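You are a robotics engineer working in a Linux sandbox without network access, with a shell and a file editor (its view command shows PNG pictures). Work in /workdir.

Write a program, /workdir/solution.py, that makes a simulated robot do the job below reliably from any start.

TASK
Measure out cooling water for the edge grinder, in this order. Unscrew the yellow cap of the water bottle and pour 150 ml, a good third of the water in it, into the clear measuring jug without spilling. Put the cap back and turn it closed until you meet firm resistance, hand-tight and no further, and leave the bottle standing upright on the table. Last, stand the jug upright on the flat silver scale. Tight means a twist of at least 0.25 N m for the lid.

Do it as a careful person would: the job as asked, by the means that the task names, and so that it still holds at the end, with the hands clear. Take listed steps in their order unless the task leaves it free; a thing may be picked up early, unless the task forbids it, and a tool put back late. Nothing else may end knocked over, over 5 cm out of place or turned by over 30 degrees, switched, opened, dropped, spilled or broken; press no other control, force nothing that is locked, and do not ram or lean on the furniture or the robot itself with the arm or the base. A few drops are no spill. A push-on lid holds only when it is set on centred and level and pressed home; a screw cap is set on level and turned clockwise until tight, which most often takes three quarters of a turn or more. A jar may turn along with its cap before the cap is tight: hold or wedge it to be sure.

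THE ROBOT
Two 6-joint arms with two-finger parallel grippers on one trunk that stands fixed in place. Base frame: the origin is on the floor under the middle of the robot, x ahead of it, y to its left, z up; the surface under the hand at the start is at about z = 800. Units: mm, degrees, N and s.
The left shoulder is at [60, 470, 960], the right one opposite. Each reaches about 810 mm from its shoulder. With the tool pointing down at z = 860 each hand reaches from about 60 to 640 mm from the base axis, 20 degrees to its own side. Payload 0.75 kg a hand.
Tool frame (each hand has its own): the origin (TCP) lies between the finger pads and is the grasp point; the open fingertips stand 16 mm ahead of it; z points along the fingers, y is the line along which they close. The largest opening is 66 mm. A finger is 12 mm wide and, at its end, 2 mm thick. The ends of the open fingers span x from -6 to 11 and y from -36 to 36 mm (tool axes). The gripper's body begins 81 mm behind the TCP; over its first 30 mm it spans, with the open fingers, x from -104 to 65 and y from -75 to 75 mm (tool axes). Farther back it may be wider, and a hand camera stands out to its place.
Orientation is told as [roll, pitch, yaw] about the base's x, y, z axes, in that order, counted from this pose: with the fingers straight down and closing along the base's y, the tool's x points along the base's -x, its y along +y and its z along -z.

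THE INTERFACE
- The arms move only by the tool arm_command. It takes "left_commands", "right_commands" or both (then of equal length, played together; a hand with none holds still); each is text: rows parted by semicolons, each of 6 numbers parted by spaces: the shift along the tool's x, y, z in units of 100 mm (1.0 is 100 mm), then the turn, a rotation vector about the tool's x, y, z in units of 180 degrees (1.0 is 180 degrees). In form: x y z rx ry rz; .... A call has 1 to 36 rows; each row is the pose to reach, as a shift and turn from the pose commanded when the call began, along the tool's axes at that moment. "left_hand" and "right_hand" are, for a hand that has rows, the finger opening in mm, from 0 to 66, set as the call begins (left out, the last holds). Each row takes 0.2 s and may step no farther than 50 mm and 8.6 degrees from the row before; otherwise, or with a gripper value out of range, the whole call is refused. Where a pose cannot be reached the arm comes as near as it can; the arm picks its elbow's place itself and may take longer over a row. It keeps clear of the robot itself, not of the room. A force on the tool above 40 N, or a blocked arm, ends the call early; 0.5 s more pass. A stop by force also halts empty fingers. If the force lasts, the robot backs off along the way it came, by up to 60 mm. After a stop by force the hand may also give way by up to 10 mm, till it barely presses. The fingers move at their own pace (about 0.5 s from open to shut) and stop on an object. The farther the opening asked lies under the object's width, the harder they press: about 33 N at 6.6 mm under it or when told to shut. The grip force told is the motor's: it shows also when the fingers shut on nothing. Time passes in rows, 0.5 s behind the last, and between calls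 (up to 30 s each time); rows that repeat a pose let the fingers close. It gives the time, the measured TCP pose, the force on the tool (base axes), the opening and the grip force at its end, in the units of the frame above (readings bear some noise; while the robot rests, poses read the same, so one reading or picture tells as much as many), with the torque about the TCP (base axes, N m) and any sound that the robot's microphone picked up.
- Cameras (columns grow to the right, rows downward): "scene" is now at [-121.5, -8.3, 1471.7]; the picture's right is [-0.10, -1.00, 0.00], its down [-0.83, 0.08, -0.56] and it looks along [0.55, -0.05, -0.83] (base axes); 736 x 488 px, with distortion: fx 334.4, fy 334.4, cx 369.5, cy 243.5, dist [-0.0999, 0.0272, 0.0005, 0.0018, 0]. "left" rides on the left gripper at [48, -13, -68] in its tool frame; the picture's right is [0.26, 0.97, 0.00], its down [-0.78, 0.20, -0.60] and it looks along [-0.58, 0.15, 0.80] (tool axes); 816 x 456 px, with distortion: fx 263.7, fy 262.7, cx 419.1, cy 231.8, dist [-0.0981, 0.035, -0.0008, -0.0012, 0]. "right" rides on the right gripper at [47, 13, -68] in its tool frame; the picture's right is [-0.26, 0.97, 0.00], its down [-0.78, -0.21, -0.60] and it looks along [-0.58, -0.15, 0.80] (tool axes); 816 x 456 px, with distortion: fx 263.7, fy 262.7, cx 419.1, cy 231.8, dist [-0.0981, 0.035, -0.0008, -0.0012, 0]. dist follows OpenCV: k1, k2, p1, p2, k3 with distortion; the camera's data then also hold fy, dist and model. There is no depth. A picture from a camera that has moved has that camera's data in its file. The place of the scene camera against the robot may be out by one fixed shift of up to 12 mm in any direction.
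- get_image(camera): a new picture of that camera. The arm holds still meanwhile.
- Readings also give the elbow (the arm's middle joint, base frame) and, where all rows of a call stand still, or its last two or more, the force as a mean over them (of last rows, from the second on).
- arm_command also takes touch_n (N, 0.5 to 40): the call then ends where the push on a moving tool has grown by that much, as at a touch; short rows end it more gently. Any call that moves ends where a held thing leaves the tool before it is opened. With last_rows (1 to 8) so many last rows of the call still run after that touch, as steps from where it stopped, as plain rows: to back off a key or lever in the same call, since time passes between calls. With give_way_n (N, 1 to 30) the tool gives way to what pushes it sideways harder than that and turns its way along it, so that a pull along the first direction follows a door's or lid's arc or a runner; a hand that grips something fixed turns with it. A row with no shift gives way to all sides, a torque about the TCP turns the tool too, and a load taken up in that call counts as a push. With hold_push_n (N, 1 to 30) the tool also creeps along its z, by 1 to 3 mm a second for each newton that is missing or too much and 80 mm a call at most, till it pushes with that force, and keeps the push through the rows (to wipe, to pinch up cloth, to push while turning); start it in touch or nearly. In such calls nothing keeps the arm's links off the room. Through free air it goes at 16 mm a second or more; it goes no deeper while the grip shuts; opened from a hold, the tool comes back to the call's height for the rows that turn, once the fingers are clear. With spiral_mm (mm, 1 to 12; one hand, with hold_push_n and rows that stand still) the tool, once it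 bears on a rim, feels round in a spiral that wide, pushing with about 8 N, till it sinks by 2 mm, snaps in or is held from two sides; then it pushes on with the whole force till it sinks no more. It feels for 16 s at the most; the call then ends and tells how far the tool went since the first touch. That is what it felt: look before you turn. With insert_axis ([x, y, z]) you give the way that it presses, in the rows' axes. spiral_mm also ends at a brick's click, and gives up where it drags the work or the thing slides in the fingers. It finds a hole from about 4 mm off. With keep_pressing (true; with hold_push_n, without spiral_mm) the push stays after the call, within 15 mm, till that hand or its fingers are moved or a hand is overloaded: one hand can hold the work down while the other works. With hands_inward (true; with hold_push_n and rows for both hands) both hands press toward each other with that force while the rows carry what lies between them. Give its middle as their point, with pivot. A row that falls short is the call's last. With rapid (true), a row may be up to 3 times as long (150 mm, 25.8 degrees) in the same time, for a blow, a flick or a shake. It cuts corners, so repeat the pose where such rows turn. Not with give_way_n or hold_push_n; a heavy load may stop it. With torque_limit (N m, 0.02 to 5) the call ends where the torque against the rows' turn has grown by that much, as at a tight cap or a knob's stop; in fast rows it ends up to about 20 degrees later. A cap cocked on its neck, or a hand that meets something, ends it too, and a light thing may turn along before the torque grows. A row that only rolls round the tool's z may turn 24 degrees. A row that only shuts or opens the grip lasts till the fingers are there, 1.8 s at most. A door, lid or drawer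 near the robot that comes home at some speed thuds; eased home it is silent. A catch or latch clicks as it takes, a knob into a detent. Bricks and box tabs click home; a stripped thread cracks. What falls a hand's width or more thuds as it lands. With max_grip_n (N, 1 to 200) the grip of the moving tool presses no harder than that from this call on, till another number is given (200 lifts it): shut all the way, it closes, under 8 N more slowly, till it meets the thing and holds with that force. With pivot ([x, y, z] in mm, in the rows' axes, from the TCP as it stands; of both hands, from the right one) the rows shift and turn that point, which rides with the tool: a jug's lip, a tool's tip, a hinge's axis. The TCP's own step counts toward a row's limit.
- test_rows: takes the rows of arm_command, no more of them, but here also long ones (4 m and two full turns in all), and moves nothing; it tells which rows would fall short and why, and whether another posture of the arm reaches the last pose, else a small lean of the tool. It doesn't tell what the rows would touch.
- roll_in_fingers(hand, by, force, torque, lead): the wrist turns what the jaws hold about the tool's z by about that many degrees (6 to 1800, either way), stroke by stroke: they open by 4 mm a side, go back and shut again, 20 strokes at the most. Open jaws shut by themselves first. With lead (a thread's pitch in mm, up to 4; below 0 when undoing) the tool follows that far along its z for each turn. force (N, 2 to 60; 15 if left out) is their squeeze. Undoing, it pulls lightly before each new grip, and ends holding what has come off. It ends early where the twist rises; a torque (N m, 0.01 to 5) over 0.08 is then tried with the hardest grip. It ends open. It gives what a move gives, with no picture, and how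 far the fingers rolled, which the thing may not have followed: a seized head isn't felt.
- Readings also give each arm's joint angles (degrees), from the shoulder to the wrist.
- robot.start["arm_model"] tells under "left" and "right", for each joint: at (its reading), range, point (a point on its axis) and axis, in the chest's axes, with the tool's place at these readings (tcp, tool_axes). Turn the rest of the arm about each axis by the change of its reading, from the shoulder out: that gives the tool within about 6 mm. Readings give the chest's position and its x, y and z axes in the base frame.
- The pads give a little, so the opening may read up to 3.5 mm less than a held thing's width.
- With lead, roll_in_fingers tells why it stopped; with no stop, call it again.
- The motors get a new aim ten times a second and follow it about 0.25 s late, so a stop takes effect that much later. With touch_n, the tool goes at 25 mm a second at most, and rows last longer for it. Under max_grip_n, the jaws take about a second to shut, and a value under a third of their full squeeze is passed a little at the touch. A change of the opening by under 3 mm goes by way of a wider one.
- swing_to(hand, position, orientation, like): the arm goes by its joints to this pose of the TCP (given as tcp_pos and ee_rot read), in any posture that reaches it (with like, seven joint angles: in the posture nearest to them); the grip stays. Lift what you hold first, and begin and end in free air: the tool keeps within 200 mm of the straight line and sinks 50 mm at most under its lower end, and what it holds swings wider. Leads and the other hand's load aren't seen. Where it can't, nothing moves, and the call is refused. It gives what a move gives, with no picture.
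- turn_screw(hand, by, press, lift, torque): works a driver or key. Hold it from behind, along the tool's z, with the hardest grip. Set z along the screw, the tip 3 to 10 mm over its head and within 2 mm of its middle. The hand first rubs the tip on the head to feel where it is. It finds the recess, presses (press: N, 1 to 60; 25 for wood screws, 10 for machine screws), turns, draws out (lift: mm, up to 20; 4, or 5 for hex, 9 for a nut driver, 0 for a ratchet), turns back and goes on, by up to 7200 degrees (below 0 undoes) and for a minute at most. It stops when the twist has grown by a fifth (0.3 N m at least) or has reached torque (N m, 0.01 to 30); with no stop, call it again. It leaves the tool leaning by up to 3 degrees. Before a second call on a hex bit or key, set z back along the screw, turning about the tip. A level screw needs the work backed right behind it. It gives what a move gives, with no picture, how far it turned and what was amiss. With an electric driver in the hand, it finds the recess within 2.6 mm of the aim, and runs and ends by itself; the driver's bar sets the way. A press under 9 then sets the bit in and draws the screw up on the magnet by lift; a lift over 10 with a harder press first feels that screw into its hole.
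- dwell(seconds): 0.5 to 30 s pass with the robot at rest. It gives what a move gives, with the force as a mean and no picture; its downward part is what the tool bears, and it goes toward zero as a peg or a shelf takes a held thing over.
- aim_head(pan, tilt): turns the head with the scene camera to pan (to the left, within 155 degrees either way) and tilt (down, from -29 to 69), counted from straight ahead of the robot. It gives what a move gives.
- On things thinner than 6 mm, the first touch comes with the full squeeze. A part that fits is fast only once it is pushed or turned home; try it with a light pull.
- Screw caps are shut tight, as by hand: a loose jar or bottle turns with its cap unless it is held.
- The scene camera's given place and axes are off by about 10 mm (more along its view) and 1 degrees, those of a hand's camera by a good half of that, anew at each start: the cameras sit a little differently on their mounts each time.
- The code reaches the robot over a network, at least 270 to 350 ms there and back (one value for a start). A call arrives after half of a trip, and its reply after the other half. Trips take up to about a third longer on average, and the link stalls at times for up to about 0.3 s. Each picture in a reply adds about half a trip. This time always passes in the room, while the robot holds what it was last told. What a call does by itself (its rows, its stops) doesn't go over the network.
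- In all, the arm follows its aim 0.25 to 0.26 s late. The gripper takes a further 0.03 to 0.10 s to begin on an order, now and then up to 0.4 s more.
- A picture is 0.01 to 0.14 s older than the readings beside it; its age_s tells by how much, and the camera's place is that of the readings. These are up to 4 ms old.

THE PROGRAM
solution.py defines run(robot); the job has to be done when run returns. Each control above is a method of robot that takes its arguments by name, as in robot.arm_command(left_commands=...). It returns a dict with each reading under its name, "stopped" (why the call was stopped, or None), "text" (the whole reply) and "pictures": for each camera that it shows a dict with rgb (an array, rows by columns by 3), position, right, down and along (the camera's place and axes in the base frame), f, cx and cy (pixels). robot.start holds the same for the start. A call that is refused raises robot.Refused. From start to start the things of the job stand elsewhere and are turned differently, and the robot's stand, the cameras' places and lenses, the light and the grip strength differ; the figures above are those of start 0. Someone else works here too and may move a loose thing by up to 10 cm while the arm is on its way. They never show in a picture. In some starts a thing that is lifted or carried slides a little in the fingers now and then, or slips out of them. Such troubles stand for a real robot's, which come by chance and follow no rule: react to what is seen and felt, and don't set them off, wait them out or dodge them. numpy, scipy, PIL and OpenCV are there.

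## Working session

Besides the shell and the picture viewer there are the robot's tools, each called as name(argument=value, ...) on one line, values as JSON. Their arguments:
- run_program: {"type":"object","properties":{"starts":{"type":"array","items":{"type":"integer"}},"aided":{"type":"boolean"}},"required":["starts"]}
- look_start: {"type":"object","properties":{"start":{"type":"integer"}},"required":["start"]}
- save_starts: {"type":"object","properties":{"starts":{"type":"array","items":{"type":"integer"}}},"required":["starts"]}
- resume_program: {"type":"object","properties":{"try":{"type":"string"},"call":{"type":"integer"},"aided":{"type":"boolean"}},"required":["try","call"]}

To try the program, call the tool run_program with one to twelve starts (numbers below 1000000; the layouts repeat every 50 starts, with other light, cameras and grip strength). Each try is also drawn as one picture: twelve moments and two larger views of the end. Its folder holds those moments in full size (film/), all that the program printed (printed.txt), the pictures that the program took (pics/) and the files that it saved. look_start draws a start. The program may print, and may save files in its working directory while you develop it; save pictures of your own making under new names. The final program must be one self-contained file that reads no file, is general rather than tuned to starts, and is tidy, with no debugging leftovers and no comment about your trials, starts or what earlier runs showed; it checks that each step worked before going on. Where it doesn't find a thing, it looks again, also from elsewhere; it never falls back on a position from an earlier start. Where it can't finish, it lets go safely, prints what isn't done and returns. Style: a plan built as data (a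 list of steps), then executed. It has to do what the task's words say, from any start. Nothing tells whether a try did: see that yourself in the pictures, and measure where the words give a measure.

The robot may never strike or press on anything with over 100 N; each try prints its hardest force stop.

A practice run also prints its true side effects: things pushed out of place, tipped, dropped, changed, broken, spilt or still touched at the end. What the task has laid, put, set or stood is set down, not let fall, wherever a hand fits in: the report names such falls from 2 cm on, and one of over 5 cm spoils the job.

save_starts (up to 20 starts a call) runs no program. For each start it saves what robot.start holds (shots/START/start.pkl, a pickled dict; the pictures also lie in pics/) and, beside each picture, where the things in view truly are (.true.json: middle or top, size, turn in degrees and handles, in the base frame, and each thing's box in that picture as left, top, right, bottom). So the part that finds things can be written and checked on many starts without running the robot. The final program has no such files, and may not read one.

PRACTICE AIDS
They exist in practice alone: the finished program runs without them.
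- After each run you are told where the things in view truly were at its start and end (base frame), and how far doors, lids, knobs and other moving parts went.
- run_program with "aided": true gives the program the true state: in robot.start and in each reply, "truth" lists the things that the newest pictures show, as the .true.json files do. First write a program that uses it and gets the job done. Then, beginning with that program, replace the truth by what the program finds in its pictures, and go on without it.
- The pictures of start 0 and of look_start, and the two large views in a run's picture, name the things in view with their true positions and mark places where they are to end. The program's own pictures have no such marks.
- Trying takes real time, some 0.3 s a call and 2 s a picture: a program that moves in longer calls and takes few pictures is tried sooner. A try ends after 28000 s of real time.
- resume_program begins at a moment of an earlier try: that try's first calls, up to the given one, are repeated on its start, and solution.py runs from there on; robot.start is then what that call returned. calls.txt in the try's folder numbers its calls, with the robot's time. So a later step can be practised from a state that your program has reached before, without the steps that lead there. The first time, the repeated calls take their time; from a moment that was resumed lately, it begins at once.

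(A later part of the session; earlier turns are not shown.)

View /workdir/dev/m.png

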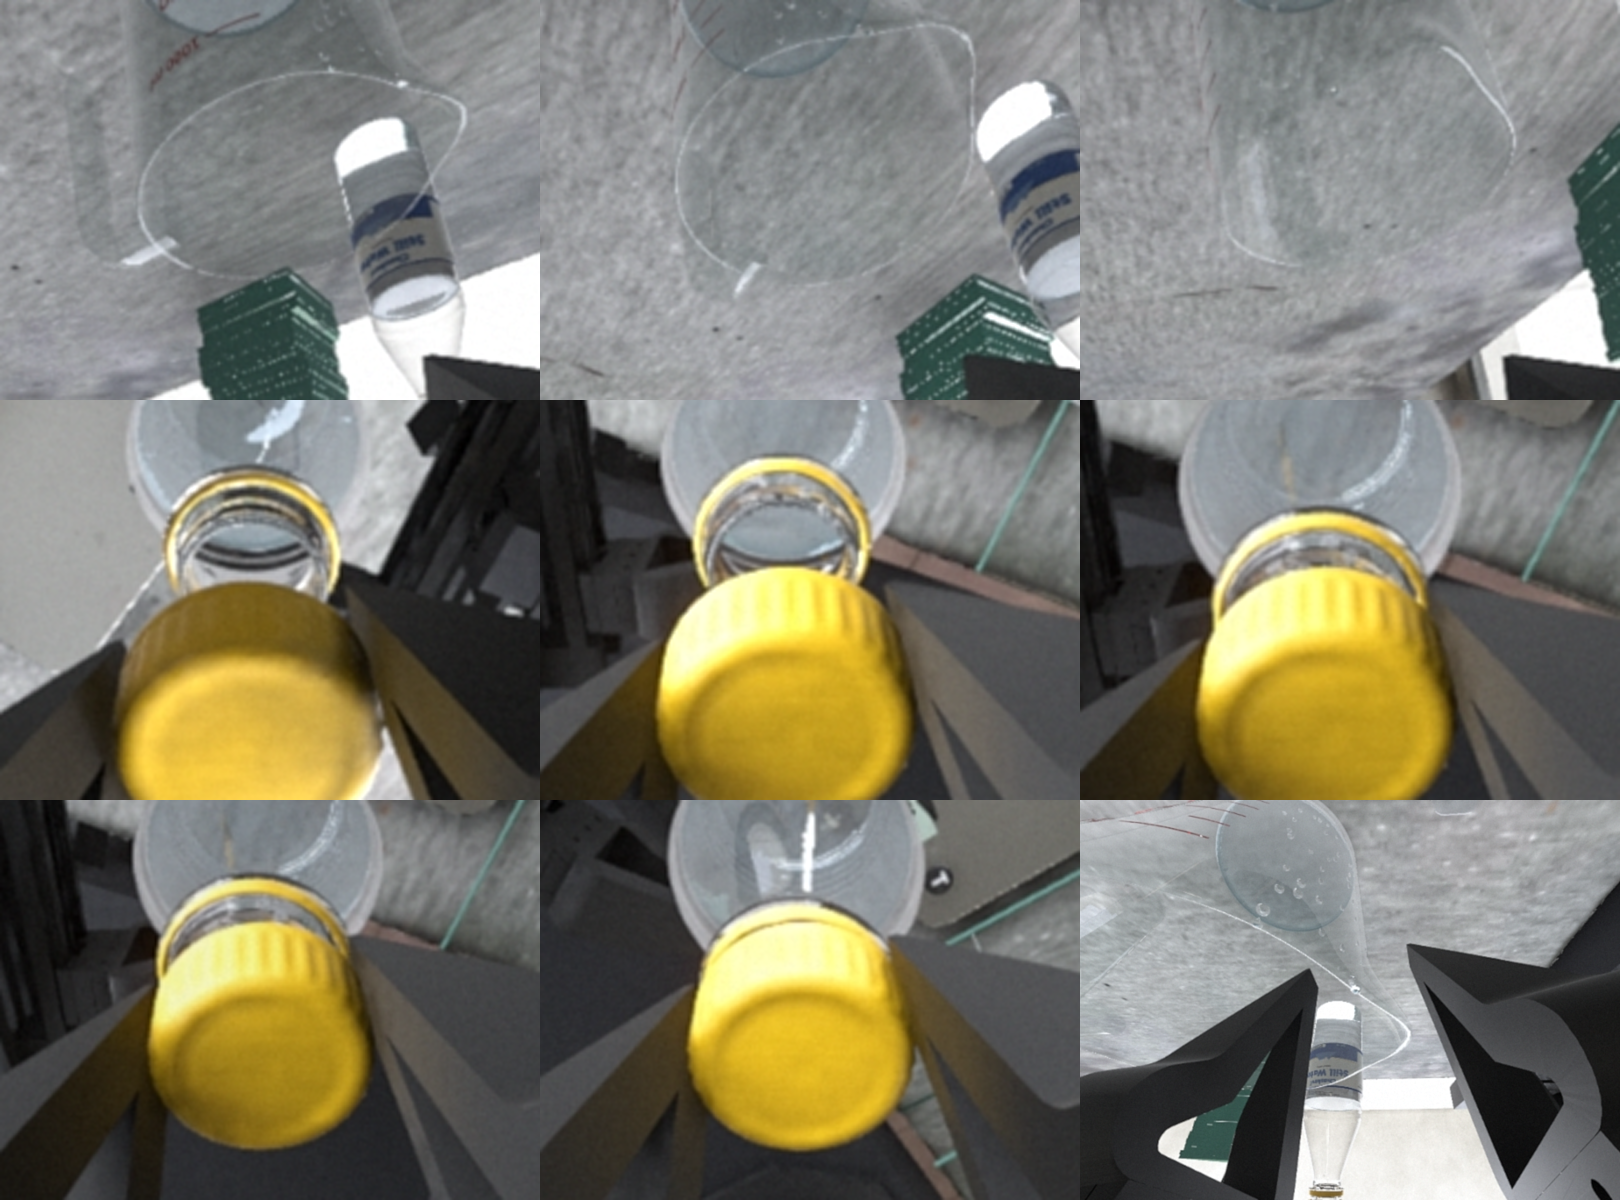

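```bash
cd /workdir; ls dev runs; wc -l dev/s*.py dev/devtail.py; cat dev/s1_core.py
```

```text
dev:
X.pkl
ba_006_start12.pkl
ba_006_start19.pkl
ba_006_start4.pkl
build.sh
c1.png
c2.png
cal010.pkl
chroma.py
crop.png
crop.py
devtail.py
k0.py
lib0.py
m.png
m0.png
m1.png
mkstate0.py
mont.py
off.py
reg.py
resume.py
s1_core.py
s2_see.py
s2b_find.py
s3_job.py
st0.py
summ.py
t1.py
t10.py
t11.py
t12.py
t13.py
t14.py
t15.py
t16.py
t2.py
t3.py
t4.py
t5.py
t6.py
t7.py
t8.py
t9.py
truecam.py
vis.py
x0.py
x1.py
x2.py
x3.py
x4.py
x5.py
x6.py
x6b.py
x7.py

runs:
002_start0
003_start9
004_start1
005_start11
005_start17
005_start3
006_start12
006_start19
006_start4
007_start0
008_start0
009_start0
010_start1
010_start11
010_start13
010_start18
010_start2
010_start3
010_start5
010_start6
010_start7
010_start9
011_start0
  345 dev/s1_core.py
  301 dev/s2_see.py
   85 dev/s2b_find.py
  505 dev/s3_job.py
    2 dev/st0.py
   10 dev/summ.py
   52 dev/devtail.py
 1300 total
"""Measure out 150 ml of water into the jug, close the bottle, and stand the jug on the scale.

The left hand holds the bottle from the side and the right hand works its cap from above.
Lengths are in mm and angles in degrees, in the robot's base frame.
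"""
from itertools import product

import cv2
import numpy as np
from scipy.ndimage import map_coordinates
from scipy.optimize import brentq, least_squares
from scipy.spatial.distance import cdist
from scipy.spatial.transform import Rotation

TABLE = 800.0
WANTED_ML = 150.0

BOTTLE_RADIUS, MOUTH_RADIUS, MOUTH = 32.0, 11.0, 213.0
YELLOW_RADIUS = 15.5
RING, CAP, RING_AND_CAP = (197.6, 202.4), (203.0, 213.8), (197.6, 213.8)  # from and to, above the bottle's base
THREAD_PITCH, THREAD_TURN = 3.0, 270.0

JUG_HEIGHT = 145.5
JUG_RIM, JUG_BASE, JUG_SPOUT, JUG_HANDLE = 59.2, 50.0, 71.2, 101.0

SCALE_LENGTH, SCALE_WIDTH, SCALE_HEIGHT = 220.0, 170.0, 18.0
PAN = np.array([18.0, 0.0, 0.0])

UP = np.array([0.0, 0.0, 1.0])


class Trouble(Exception):
    """A step could not be done."""


# ---------------------------------------------------------------- geometry

def norm(v):
    return np.linalg.norm(v, axis=-1)


def unit(v):
    v = np.asarray(v, float)
    return v / np.maximum(norm(v), 1e-9)[..., None]


def turn(vector):
    return Rotation.from_rotvec(vector, degrees=True).as_matrix()


def turn_vector(matrix):
    return Rotation.from_matrix(matrix).as_rotvec(degrees=True)


def about_y(angle):
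    c, s = np.cos(np.radians(angle)), np.sin(np.radians(angle))
    return np.array([[c, 0, s], [0, 1, 0], [-s, 0, c]])


def about_z(angle):
    c, s = np.cos(np.radians(angle)), np.sin(np.radians(angle))
    return np.array([[c, -s, 0], [s, c, 0], [0, 0, 1]])


def angle_between(a, b):
    return np.degrees(np.arctan2(norm(np.cross(a, b)), np.dot(a, b)))


def turn_onto(a, b):
    """The least turn that brings direction a onto direction b."""
    return turn(unit(np.cross(a, b)) * angle_between(a, b))


def heading_of(v):
    return np.degrees(np.arctan2(v[1], v[0]))


def toward(heading):
    a = np.radians(heading)
    return np.stack([np.cos(a), np.sin(a), np.zeros_like(a)], -1)


def wrapped(angle):
    return (angle + 180) % 360 - 180


def at_height(point, z):
    return np.array([point[0], point[1], z], float)


def tool_axes(heading, dip, roll=0.0):
    """Tool axes with the fingers along a heading, dipped below the horizon."""
    return about_z(heading) @ about_y(90 + dip) @ about_z(roll)


class Pose:
    """A frame: its origin p and its axes R."""

    def __init__(self, p, R=np.eye(3)):
        self.p, self.R = np.array(p, float), R

    def __matmul__(self, other):
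        if isinstance(other, Pose):
            return Pose(self @ other.p, self.R @ other.R)
        return self.p + np.asarray(other, float) @ self.R.T

    def inverse(self):
        return Pose(-self.p @ self.R, self.R.T)

    def shifted(self, shift):
        return Pose(self.p + shift, self.R)

    def turned(self, matrix, pivot=None):
        pivot = self.p if pivot is None else pivot
        return Pose(pivot + matrix @ (self.p - pivot), matrix @ self.R)

    def nudged(self, x, pivot=None):
        return self.turned(turn(x[3:]), pivot).shifted(x[:3])

    def line_to(self, other, mm, degrees):
        shift, spin = other.p - self.p, turn_vector(other.R @ self.R.T)
        count = int(np.ceil(max(1, norm(shift) / mm, norm(spin) / degrees)))
        return [self.nudged(np.r_[shift, spin] * k / count) for k in range(1, count + 1)]


def placed(balls, pose):
    """Balls (rows of x, y, z and radius) that ride with a pose."""
    return np.column_stack([pose @ balls[:, :3], balls[:, 3]])


def gap(some, others):
    return (cdist(some[:, :3], others[:, :3]) - some[:, 3:] - others[:, 3]).min()


# ---------------------------------------------------------------- the arms

UPPER_ARM = np.array([59.55, 0.0, 300.0])
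FOREARM, HAND = 300.0, 199.7
JOINT_LOW = np.array([-175.0, -104, 2, -175, -105, -175])
JOINT_HIGH = np.array([175.0, 70, 178, 175, 126, 175])
READ_ZERO = np.diag([-1.0, 1.0, -1.0])
OPEN = 66.0
FINGER_BALLS = np.array([[4.0, 3, 10, 7], [2, 8, -8, 13], [0, 13, -30, 19], [0, 15, -58, 22]])
HAND_BALLS = np.array([[0.0, y, -98, 23] for y in range(-56, 57, 28)]
                      + [[50, 0, -82, 26], [-45, 0, -105, 25], [-86, -18, -114, 31], [-86, 18, -114, 31],
                         [0, 0, -140, 36], [0, 0, -180, 36]])


class Arm:
    """One arm. Poses are true ones: the joints' offsets, sag and friction are allowed for."""

    def __init__(self, robot, readings, name):
        self.robot, self.readings, self.name = robot, readings, name
        self.side = 1 if name == "right" else -1
        self.shoulder = np.array([60.0, -470.0 * self.side, 960.0])
        camera_axes = np.array([[-0.256 * self.side, -0.7757, -0.5769],
                                [0.9667, -0.2054 * self.side, -0.1528 * self.side],
                                [0.0, -0.5968, 0.8024]])
        self.mount = Pose([47.7, 12.5 * self.side, -67.5], turn(turn_vector(camera_axes)))
        self.offsets = np.zeros(6)
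        self.load = 0.0
        self.adopt()

    def links(self, q):
        """The tool's pose, and a point on each joint's axis with that axis."""
        waist = about_z(self.side * q[0])
        elbow = self.shoulder + waist @ about_y(q[1]) @ UPPER_ARM
        forearm = waist @ about_y(q[1] + q[2]) @ about_z(self.side * q[3])
        wrist = elbow + forearm[:, 2] * FOREARM
        R = forearm @ about_y(q[4]) @ about_z(self.side * q[5])
        points = [self.shoulder, self.shoulder, elbow, wrist, wrist, wrist]
        axes = [self.side * UP, waist[:, 1], waist[:, 1], self.side * forearm[:, 2], forearm[:, 1], self.side * R[:, 2]]
        return Pose(wrist + R[:, 2] * HAND, R), np.array(points), np.array(axes)

    def forward(self, q):
        return self.links(q)[0]

    def solve(self, pose, near=None):
        """Joint angles for a pose; beyond its reach the arm is left stretched."""
        wrist = pose.p - pose.R[:, 2] * HAND - self.shoulder
        upper = norm(UPPER_ARM)
        span = np.clip(norm(wrist), 20, upper + FOREARM - 1e-6)
        crook = np.degrees(np.arctan2(UPPER_ARM[0], UPPER_ARM[2]))
        raised = np.degrees(np.arccos((upper ** 2 + span ** 2 - FOREARM ** 2) / (2 * upper * span)))
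        bent = np.degrees(np.arccos((upper ** 2 + FOREARM ** 2 - span ** 2) / (2 * upper * FOREARM)))
        waist = heading_of(wrist)
        shoulder, elbow = angle_between(UP, wrist) - raised - crook, 180 - bent + crook
        M = (about_z(waist) @ about_y(shoulder + elbow)).T @ pose.R
        postures = [np.array([self.side * waist, shoulder, elbow, self.side * heading_of(flip * M[:, 2]),
                              flip * angle_between(UP, M[:, 2]), self.side * heading_of([-flip * M[2, 0], flip * M[2, 1]])])
                    for flip in (1, -1)]
        return min(postures, key=lambda q: abs(q[3]) if near is None else abs(q - near).sum())

    def slack(self, pose):
        """Degrees to spare before a joint's end, a stretched elbow or a straight wrist."""
        q = self.solve(pose)
        return min((q - JOINT_LOW).min() - 6, (JOINT_HIGH - q).min() - 6, q[2] - 30, abs(q[4]) - 12)

    def balls(self, q, width=OPEN):
        """The room that the hand and the forearm take up."""
        tool, points, _ = self.links(q)
        finger = FINGER_BALLS + [0, width / 2, 0, 0]
        forearm = np.column_stack([np.linspace(points[2], points[3], 8), np.full(8, 38)])
        return np.vstack([placed(np.vstack([finger, finger * [1, -1, 1, 1], HAND_BALLS]), tool), forearm])

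    def facing(self, target, eye):
        """The pose in which the camera is at eye and sees the target past the fingers."""
        axes = tool_axes(heading_of(target - eye), angle_between(target - eye, UP) - 82)
        return Pose(eye - axes @ self.mount.p, axes)

    def call(self, control, **arguments):
        reply = getattr(self.robot, control)(**arguments)
        self.readings.update(reply)
        return reply

    @property
    def width(self):
        return self.readings[self.name + "_gripper_width"]

    @property
    def force(self):
        return np.array(self.readings[self.name + "_contact_force"])

    @property
    def moment(self):
        return np.array(self.readings[self.name + "_moment"])

    @property
    def joints(self):
        return np.delete(self.readings[self.name + "_joint angles"], 2) + self.offsets

    @property
    def pose(self):
        rounding = self.readings[self.name + "_tcp_pos"] - self.forward(self.joints - self.offsets).p
        return self.forward(self.joints).shifted(rounding)

    def softness(self, q):
        """By how much each joint sags, and by how much friction holds it back."""
        tool, points, axes = self.links(q)
        upper, fore, hand = np.cross(np.diff([*points[1:4], tool.p], axis=0), -UP) @ axes[1] / 1000
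        levers = (np.cross(tool.p - points, -UP) * axes).sum(1) / 1000
        shoulder, elbow = upper + fore + 0.2 * hand, fore + hand
        carried = self.load * levers * np.array([0, 0.22, 0.13, 1.3, 0.5, 0])
        sag = np.array([0, 3.28 * shoulder - 0.125, 0.255 + 0.2 * elbow, 3.4 * levers[3], 0.115 + 0.96 * levers[4], 0])
        friction = np.array([0.13, 0.375 + 1.68 * shoulder, 0.285 + 0.5 * elbow, 0.15, 0.2 + 0.32 * levers[4], 0.2])
        return sag + carried, friction + 0.5 * abs(carried)

    def aim_for(self, q, way=0.0):
        """The pose to command so that joints moving in these ways (-1, 0, 1) come to q."""
        sag, friction = self.softness(q)
        return self.forward(q - self.offsets - sag + way * friction)

    def adopt(self):
        """Go on from where the arm stands, after a move whose end was not ours to choose."""
        self.goal = self.joints
        self.aim = self.aim_for(self.goal)

    def send(self, aims, grip=None, **options):
        """Command these poses in turn; gives why the arm stopped early, or None."""
        rows = []
        for aim in aims:
            rows += (rows[-1] if rows else self.aim).line_to(aim, 48, 8.3)
        if grip is not None:
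            options[self.name + "_hand"] = float(grip)
        for first in range(0, len(rows), 36):
            part = rows[first:first + 36]
            steps = [self.aim.inverse() @ row for row in part]
            text = "; ".join(" ".join(f"{v:.5f}" for v in np.r_[s.p / 100, turn_vector(s.R) / 180]) for s in steps)
            stopped = self.call("arm_command", **{self.name + "_commands": text}, **options)["stopped"]
            self.aim = part[-1]
            if stopped:
                self.adopt()
                return stopped
        return None

    def follow_joints(self, postures, **options):
        aims = []
        for q in postures:
            aims.append(self.aim_for(q, np.clip((q - self.goal) / 0.04, -1, 1)))
            self.goal = q
        return self.send(aims + [aims[-1]] * 2 + [self.aim_for(self.goal)], **options)

    def follow(self, poses, **options):
        postures = [self.goal]
        for pose in poses:
            postures.append(self.solve(pose, postures[-1]))
        return self.follow_joints(postures[1:], **options)

    def move(self, *poses, mm=22.0, degrees=4.5, **options):
        """Go along straight lines through the poses, at most so far in each fifth of a second."""
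        path = [self.forward(self.goal)]
        for pose in poses:
            path += path[-1].line_to(pose, mm, degrees)
        return self.follow(path[1:], **options)

    def way_to(self, pose):
        """The postures that lead to a pose when all joints turn evenly."""
        q = self.solve(pose)
        count = int(np.ceil(max(2, (abs(q - self.goal) / [3, 4, 5, 7, 7, 7]).max())))
        return np.linspace(self.goal, q, count + 1)[1:]

    def sweep(self, pose, **options):
        return self.follow_joints(self.way_to(pose), **options)

    def screw(self, angle, pitch=0.0, degrees=8.0):
        """Roll about the tool's axis, and advance along it as a thread would."""
        start = self.forward(self.goal)
        angles = np.linspace(0, angle, int(abs(angle) / degrees) + 2)[1:]
        return self.follow([start @ Pose([0, 0, pitch * a / 360], about_z(a)) for a in angles])

    def settle(self, pose=None, mm=0.8, degrees=0.4, tries=4):
        """Creep up to a pose until the readings show that the tool is there."""
        pose = pose or self.forward(self.goal)
        self.goal = self.solve(pose, self.goal)
        extra = way = np.zeros(6)
        for _ in range(tries):
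            now = self.pose
            if norm(now.p - pose.p) < mm and norm(turn_vector(now.R @ pose.R.T)) < degrees:
                return True
            error = self.goal - self.solve(now, self.goal)
            before, way = way, np.sign(error) * (abs(error) > [0.04, 0.06, 0.06, 0.12, 0.12, 0.1])
            extra = np.where(way * before > 0, extra + np.clip(error, -0.6, 0.6), 0)
            if self.send([self.aim_for(self.goal + extra, 0.85 * way)] * 3 + [self.aim_for(self.goal)]):
                break
        return False

    def swing(self, pose):
        """Go to a pose in free air, and so know anew what is commanded."""
        q = self.solve(pose)
        aim = self.aim_for(q)
        angles = Rotation.from_matrix(aim.R @ READ_ZERO).as_euler("xyz", degrees=True)
        reply = self.call("swing_to", hand=self.name, position=aim.p.tolist(), orientation=angles.tolist(),
                          like=np.insert(q, 2, 0).tolist())
        self.goal, self.aim = q, aim
        if reply["stopped"]:
            self.adopt()

    def grip(self, width, rows=4, **options):
        return self.send([self.aim] * rows, grip=width, **options)

    def look(self):
        picture = self.robot.get_image(camera=self.name)["pictures"][self.name]
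        return View(picture, self.pose @ self.mount)
```

```bash
cd /workdir; cat dev/s2_see.py dev/s2b_find.py
```

```text
# ---------------------------------------------------------------- pictures

def blur(image, sigma):
    return cv2.GaussianBlur(image, (0, 0), sigma)


def blur_within(image, mask, sigma):
    return blur(image * mask, sigma) / np.maximum(blur(mask, sigma), 1e-3)


def shrunk(mask, size):
    return cv2.erode(mask.astype(np.float32), np.ones((size, size), np.uint8))


def sample(image, pixels):
    return map_coordinates(image, [pixels[..., 1], pixels[..., 0]], order=1, mode="nearest")


class View:
    """A picture with the pose of its camera (axes: right, down, along)."""

    def __init__(self, picture, pose=None):
        self.picture = picture
        self.rgb = picture["rgb"]
        axes = np.column_stack([picture["right"], picture["down"], picture["along"]])
        self.pose = pose or Pose(picture["position"], turn(turn_vector(axes)))
        self.focal = np.array([picture["f"], picture.get("fy", picture["f"])], float)
        self.centre = np.array([picture["cx"], picture["cy"]], float)
        self.dist = np.array(picture.get("dist", np.zeros(5)), float)

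    def seen_from(self, pose):
        return View(self.picture, pose)

    def distort(self, xy):
        k1, k2, p1, p2, k3 = self.dist
        x, y = xy[..., 0], xy[..., 1]
        r2 = x * x + y * y
        gain = 1 + r2 * (k1 + r2 * (k2 + r2 * k3))
        return np.stack([x * gain + 2 * p1 * x * y + p2 * (r2 + 2 * x * x),
                         y * gain + 2 * p2 * x * y + p1 * (r2 + 2 * y * y)], -1)

    def project(self, points):
        local = self.pose.inverse() @ points
        xy = np.clip(local[..., :2] / np.maximum(local[..., 2:], 1e-3), -4, 4)
        return self.centre + self.focal * self.distort(xy)

    def rays(self, pixels):
        xy = seen = (np.asarray(pixels, float) - self.centre) / self.focal
        for _ in range(12):
            xy = xy + 0.7 * (seen - self.distort(xy))
        return unit(np.concatenate([xy, np.ones_like(xy[..., :1])], -1)) @ self.pose.R.T

    def on_level(self, pixels, z):
        rays = self.rays(pixels)
        return self.pose.p + rays * (z - self.pose.p[2]) / rays[..., 2:]

    def inside(self, pixels, border=3):
        return ((pixels > border) & (pixels < np.array(self.rgb.shape[1::-1]) - 1 - border)).all(-1)

    def plan(self, grid, z):
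        """The picture laid onto a level grid at height z, and where it shows lit things."""
        pixels = self.project(grid.points(z, fine=2)).astype(np.float32)
        image = cv2.remap(self.rgb.astype(np.float32), pixels[..., 0], pixels[..., 1], cv2.INTER_CUBIC)
        image = blur(image.clip(0), 0.9)[::2, ::2]
        light = image.mean(2)
        return image, shrunk((light > min(62, 0.5 * np.percentile(light, 80))) & (image.max(2) < 250), 5)


class Grid:
    """A level raster whose rows run along x and whose columns run along y."""

    def __init__(self, low, high, step):
        self.low, self.step = np.array(low[:2], float), step
        self.shape = tuple(((np.array(high[:2]) - self.low) / step).round().astype(int))

    def place(self, cells, z):
        xy = self.low + self.step * np.asarray(cells, float)
        return np.concatenate([xy, np.full_like(xy[..., :1], z)], -1)

    def points(self, z, fine=1):
        return self.place(np.moveaxis(np.indices(np.multiply(self.shape, fine)), 0, -1) / fine, z)


def edge_points(view, corners, counts):
    """Pixels along each side of a line through corners, with that side's normals."""
    points, normals = [], []
    for a, b, count in zip(corners, corners[1:], counts):
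        line = a + (b - a) * np.linspace(0.12, 0.88, count)[:, None]
        pixels = view.project(line)
        points.append(pixels)
        normals.append(unit(view.project(line + 0.1 * unit(b - a)) - pixels)[:, ::-1] * [-1, 1])
    return np.vstack(points), np.vstack(normals)


def fit_outline(images, outlines, spread, reaches, least_step, start=None):
    """Fit parameters so that outlines(x) lie where the images fall along the outlines' normals.

    Gives the parameters and the share of the outlines' points that then lie on an edge.
    """
    x = np.zeros(len(spread)) if start is None else start
    for reach in reaches:
        offsets = np.arange(-reach, reach + 0.01, 0.1)
        edges = []
        for image, (points, normals) in zip(images, outlines(x)):
            probes = points[:, None] + offsets[:, None] * normals[:, None]
            fall = sample(image, probes - normals[:, None]) - sample(image, probes + normals[:, None])
            edges.append((points + offsets[fall.argmax(1), None] * normals, normals, fall.max(1) > least_step))
        targets, normals, found = (np.concatenate(part) for part in zip(*edges))

        def misses(y):
            points = np.vstack([outline[0] for outline in outlines(y)])
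            return ((points - targets) * normals).sum(1) * found

        loss = "soft_l1" if reach == reaches[0] else "cauchy"
        x = least_squares(lambda y: np.r_[misses(y) / 0.5, y / spread], x, loss=loss).x
    return x, np.mean(found & (abs(misses(x)) < 1))


# ---------------------------------------------------------------- calibration

TABLE_GRID = Grid((180, -540), (1000, 600), 2.0)
FINGERTIP = np.array([4.0, 0.0, 15.5])


def finger_edges(view, width=OPEN):
    """The outline of both fingers near their tips, in a view whose pose is given in the tool's frame."""
    edges = []
    for side in (-1, 1):
        corners = np.array([[14.0, 13.6, -11.8], [8.6, 1.2, 15.6], [8.6, 0.2, 15.6], [-1.3, 0, 15.2], [-17.8, 4.5, -31.8]])
        corners[:, 1] = 0.45 + side * (corners[:, 1] + width / 2)
        points, normals = edge_points(view, corners, (12, 0, 8, 24))
        edges.append((points, side * normals))
    return tuple(np.vstack(part) for part in zip(*edges))


def find_mount(arm, views):
    """The camera's true seat on the hand, from where the open fingers show in its pictures."""
    darkness = -blur(np.mean([view.rgb.mean(2).clip(0, 130) for view in views], 0), 1)

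    def outlines(x):
        return [finger_edges(views[0].seen_from(arm.mount.nudged(x)))]

    def contrast(x):
        points, normals = outlines(x)[0]
        return (sample(darkness, points - 6 * normals) - sample(darkness, points + 6 * normals)).clip(-30, 30).mean()

    shifts = np.arange(-15.0, 16, 3)
    start = max((np.array([x, y, z, 0, 0, 0]) for x in shifts for y in shifts for z in shifts[::2]), key=contrast)
    x, share = fit_outline([darkness], outlines, np.array([8, 8, 8, 0.4, 0.4, 0.4]), (12, 5, 3), 3, start)
    if share < 0.6:
        raise Trouble(f"the {arm.name} camera does not show its fingers")
    return arm.mount.nudged(x)


def table_grain(view):
    """The felt's grain in a view, laid onto the table and of even contrast, and where it shows."""
    image, mask = view.plan(TABLE_GRID, TABLE)
    light = np.log(image.mean(2) + 5)
    grain = light - blur_within(light, mask, 3)
    return grain * mask / np.sqrt(blur_within(grain * grain, mask, 4) + 1e-5), mask


def match_grain(grain, reference, reach, least, half=16):
    """Pairs of grid cells at which two pictures of the table show the same patch."""
    pairs = []
    edge = half + reach
    for i in range(edge, TABLE_GRID.shape[0] - edge, 18):
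        for j in range(edge, TABLE_GRID.shape[1] - edge, 18):
            patch = np.s_[i - half:i + half + 1, j - half:j + half + 1]
            if grain[1][patch].mean() < 0.9 or reference[1][patch].mean() < 0.8:
                continue
            around = reference[0][i - edge:i + edge + 1, j - edge:j + edge + 1]
            likeness = cv2.matchTemplate(around, grain[0][patch], cv2.TM_CCORR) / (2 * half + 1) ** 2
            a, b = np.unravel_index(likeness.argmax(), likeness.shape)
            if likeness[a, b] > least and 0 < min(a, b) and max(a, b) < 2 * reach:
                pairs.append([[i, j], np.array([i, j]) - reach + summit(likeness, (a, b))])
    return np.array(pairs).reshape(-1, 2, 2)


def summit(values, cell):
    """The place of a peak between the cells of an array."""
    place = np.array(cell, float)
    for axis, step in enumerate(np.eye(len(cell), dtype=int)):
        before, after = (values[tuple((cell + way * step) % values.shape)] for way in (-1, 1))
        place[axis] += 0.5 * (before - after) / min(before + after - 2 * values[tuple(cell)], -1e-9)
    return place


def register(view, reference):
    """Place a view by the table's grain. Gives the placed view, its pixels and their table points, or None."""
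    best, pairs = view, np.zeros((0, 2, 2))
    for spin in (0, 3.5, -3.5, 7, -7, 10.5, -10.5):
        spun = view.seen_from(view.pose.turned(about_z(spin)))
        found = match_grain(table_grain(spun), reference, 30, 0.2)
        if len(found) >= 8:
            agreed = cv2.findHomography(found[:, 0].copy(), found[:, 1].copy(), cv2.RANSAC, 1.5)[1].ravel() > 0
            if agreed.sum() > len(pairs):
                best, pairs = spun, found[agreed]
        if len(pairs) > 30:
            break
    for again in (False, True, True):
        if again:
            pairs = match_grain(table_grain(best), reference, 4, 0.3)
        if len(pairs) < (20 if again else 8):
            return None
        pixels, points = best.project(TABLE_GRID.place(pairs[:, 0], TABLE)), TABLE_GRID.place(pairs[:, 1], TABLE)

        def misses(x):
            return np.r_[(best.seen_from(best.pose.nudged(x)).project(points) - pixels).ravel() / 0.3, x[:3] / 30, x[3:] / 8]

        best = best.seen_from(best.pose.nudged(least_squares(misses, np.zeros(6), loss="cauchy" if again else "soft_l1").x))
    good = norm(best.project(points) - pixels) < 0.8
    return best, pixels[good], points[good]


def calibrate(scene, arms, sightings):
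    """Find the joints' offsets and the cameras' true seats; gives the scene camera's true pose.

    A sighting holds an arm, its joint readings, rays of its camera and the scene's pixels for the same table points.
    """
    def misses(x):
        eye = scene.seen_from(scene.pose.nudged(x[:6]))
        result = []
        for arm, joints, rays, scene_pixels in sightings:
            y = x[6 + 12 * arms.index(arm):][:12]
            camera = arm.forward(joints + y[:6]) @ arm.mount.nudged(y[6:], FINGERTIP)
            local = camera.inverse() @ eye.on_level(scene_pixels, TABLE)
            result.append(800 * (unit(local) - rays).ravel())
        return np.r_[np.concatenate(result), x / spread]

    spread = np.array([6, 6, 8, 0.8, 0.8, 0.8] + [1.5, 0.5, 0.7, 3, 3, 3, 0.2, 0.2, 0.2, 0.12, 0.12, 0.12] * len(arms))
    x = least_squares(misses, np.zeros(len(spread)), x_scale=spread).x
    for arm, y in zip(arms, x[6:].reshape(-1, 12)):
        arm.offsets = y[:6]
        arm.goal = arm.goal + y[:6]
        arm.mount = arm.mount.nudged(y[6:], FINGERTIP)
    note('calib', x[:6], x[6:18], x[18:], 'rms', np.std(misses(x)))
    return scene.pose.nudged(x[:6])


# ---------------------------------------------------------------- the yellow cap and ring

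def yellowness(view):
    rgb = balanced(view)
    excess = np.minimum(rgb[..., 0], 1.25 * rgb[..., 1]) - rgb[..., 2]
    return excess, excess / (rgb.max(2) + 25)


def yellow_spots(view, least_area=25):
    """The middle and area of each yellow spot, the largest first."""
    mask = cv2.morphologyEx((yellowness(view)[1] > 0.4).astype(np.uint8), cv2.MORPH_CLOSE, np.ones((3, 3), np.uint8))
    _, _, stats, middles = cv2.connectedComponentsWithStats(mask)
    spots = [(middle, area) for middle, area in zip(middles[1:], stats[1:, cv2.CC_STAT_AREA]) if area >= least_area]
    return sorted(spots, key=lambda spot: -spot[1])


def drum_outline(view, middle, axis, radius, height):
    """Pixels and outward normals of a cylinder's outline."""
    eye = view.pose.p - middle
    near = eye - axis * (eye @ axis)
    edge = np.arccos(min(radius / max(norm(near), 1e-6), 0.95))
    near, across = unit(near), unit(np.cross(axis, near))
    arcs = []
    for end in (1, -1):
        facing = end * (eye @ axis) > height / 2
        angles = np.linspace(edge, 2 * np.pi - edge, 26) if facing else np.linspace(-edge, edge, 26)
        arcs.append((angles[2:-2], np.full(22, end * height / 2)))
    arcs += [(np.full(8, side * edge), np.linspace(-0.38, 0.38, 8) * height) for side in (1, -1)]
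    lines = [view.project(middle + radius * (np.cos(a)[:, None] * near + np.sin(a)[:, None] * across) + z[:, None] * axis)
             for a, z in arcs]
    points = np.vstack(lines)
    normals = unit(np.vstack([np.gradient(line, axis=0) for line in lines]))[:, ::-1] * [-1, 1]
    return points, normals * np.sign(((points - view.project(middle)) * normals).sum(1))[:, None]


def fit_yellow(views, bottle, part, spread, within=40.0, least=0.35):
    """The bottle's pose, shifted so that a yellow part of it lies where the views show it; None if they don't."""
    guess, axis = bottle @ [0, 0, np.mean(part)], bottle.R[:, 2]
    spread = np.broadcast_to(spread, 3).astype(float)
    sights = []
    for view in views:
        rays = [view.rays(middle) for middle, _ in yellow_spots(view)]
        misses = [norm(np.cross(ray, guess - view.pose.p)) for ray in rays]
        if rays and min(misses) < within:
            sights.append((view, rays[np.argmin(misses)]))
    if not sights:
        note('  yellow: no sights')
        return None
    start = least_squares(lambda x: np.concatenate([np.cross(ray, guess + x - view.pose.p) for view, ray in sights] + [x / spread]),
                          np.zeros(3)).x
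    images = [yellowness(view)[0] for view, _ in sights]

    def outlines(x):
        return [drum_outline(view, guess + x, axis, YELLOW_RADIUS, np.ptp(part)) for view, _ in sights]

    x, share = max((fit_outline(images, outlines, spread, (14, 7, 3), 10, first) for first in (start, np.zeros(3))),
                   key=lambda fit: fit[1])
    note('  yellow', part, guess + x, 'moved', x, 'share', round(share, 2), len(sights))
    return bottle.shifted(x) if share > least else None


# ---------------------------------------------------------------- the jug

RIM_GRID = Grid((170, -360), (830, 450), 1.5)
RIM_YAWS = np.arange(0, 360, 15)


def rim_radius(angle):
    """The rim's radius at an angle from the handle; the spout lies opposite."""
    return JUG_RIM + (JUG_SPOUT - JUG_RIM) * np.exp(-(wrapped(angle - 180) / 19) ** 2)


def rim_kernel(yaw):
    x, y = (np.indices((109, 109)) - 54) * RIM_GRID.step
    return np.exp(-0.5 * (np.hypot(x, y) - rim_radius(heading_of([x, y]) - yaw)) ** 2).astype(np.float32)


def rim_evidence(view, z):
    """How much each cell at height z looks like a clear rim: a bright line at which the tint changes."""
    image, mask = view.plan(RIM_GRID, z)
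    mask = shrunk(mask, 3)

    def evened(values, sigma):
        for _ in range(2):
            values = np.clip(values / (1.25 * blur_within(abs(values), mask, sigma) + 1e-5), -3, 3)
        return (values - blur_within(values, mask, sigma)) * mask

    light = np.log(image.mean(2) + 5)
    tint = blur_within(np.log(image + 4) @ np.float32([-0.6, 1, -0.4]), mask, 2)
    to_eye = unit((view.pose.p - RIM_GRID.points(z))[..., :2]).astype(np.float32)
    step = (np.stack(np.gradient(tint), -1) * to_eye).sum(-1)
    return evened(light - blur_within(light, mask, 1.5), 10) + 0.6 * evened(step - blur_within(step, mask, 8), 14), mask


def find_rim(evidence, z, near=None, within=np.inf):
    """The pose of the likeliest rim (x toward the handle), and by how many standard deviations it stands out."""
    total, count = (sum(part) for part in zip(*evidence))
    kernels = [rim_kernel(yaw) for yaw in RIM_YAWS]
    seen = cv2.filter2D(count, -1, kernels[0], borderType=cv2.BORDER_CONSTANT).clip(0)
    scores = np.array([cv2.filter2D(total, -1, k, borderType=cv2.BORDER_CONSTANT) for k in kernels]) / np.sqrt(seen + 100)
    scores /= 1.48 * np.median(abs(scores[0, seen > 200]))
    allowed = 1 if near is None else norm((RIM_GRID.points(z) - near)[..., :2]) < within
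    cell = np.unravel_index((scores * allowed).argmax(), scores.shape)
    place = summit(scores, cell)
    return Pose(RIM_GRID.place(place[1:], z), about_z(place[0] * RIM_YAWS[1])), scores[cell]


# ---------------------------------------------------------------- the scale and the stack of glass

def scale_pattern(yaw):
    """Where the scale shows edges from above: round its smooth plate, at its display and at its button."""
    x, y = np.tensordot(about_z(-yaw)[:2, :2], (np.indices((141, 141)) - 70) * TABLE_GRID.step, 1)
    outside = np.maximum(abs(x) - SCALE_LENGTH / 2, abs(y) - SCALE_WIDTH / 2)
    controls = (abs(x + 86) < 13) & (abs(y) < 32) | (np.hypot(x + 86, y + 55) < 10)
    return blur(np.float32(np.maximum(0.5 * (outside > 0), controls | (abs(outside) < 4))), 1.5)


def find_scale(view):
    """The pose of the scale's top (x away from the display), or None."""
    grid = Grid((100, -560), (900, 450), TABLE_GRID.step)
    light = np.log(view.plan(grid, TABLE + SCALE_HEIGHT)[0].mean(2) + 5)
    edges = np.log(blur(abs(blur(light, 0.7) - blur(light, 2)), 1.5).clip(0.003, 0.04))
    likeness = np.array([cv2.matchTemplate(edges, scale_pattern(yaw), cv2.TM_CCOEFF_NORMED) for yaw in range(0, 360, 4)])
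    cell = np.unravel_index(likeness.argmax(), likeness.shape)
    place = summit(likeness, cell)
    note('  scale', likeness[cell], likeness[30:60].max())
    return Pose(grid.place(place[1:] + 70, TABLE + SCALE_HEIGHT), about_z(4 * place[0])) if likeness[cell] > 0.55 else None


def balanced(view):
    """The picture without its colour cast."""
    rgb = view.rgb.astype(np.float32)
    lit = rgb[(rgb.min(2) > 55) & (rgb.max(2) < 240)]
    cast = np.median(lit / lit.mean(1, keepdims=True), 0) if len(lit) > 500 else np.ones(3)
    return blur(rgb / cast.astype(np.float32), 0.7)


def find_glass(view):
    """Places on the table over which green glass is piled up."""
    rgb = balanced(view)
    green = blur((rgb[..., 1] > 1.2 * rgb[..., 0] + 3).astype(np.float32), 1.5)
    places = Grid((200, -500), (900, 650), 15).points(TABLE).reshape(-1, 3)
    column = [sample(green, view.project(places + z * UP)) for z in range(10, 160, 20)]
    return places[np.min(column, 0) > 0.4]
```

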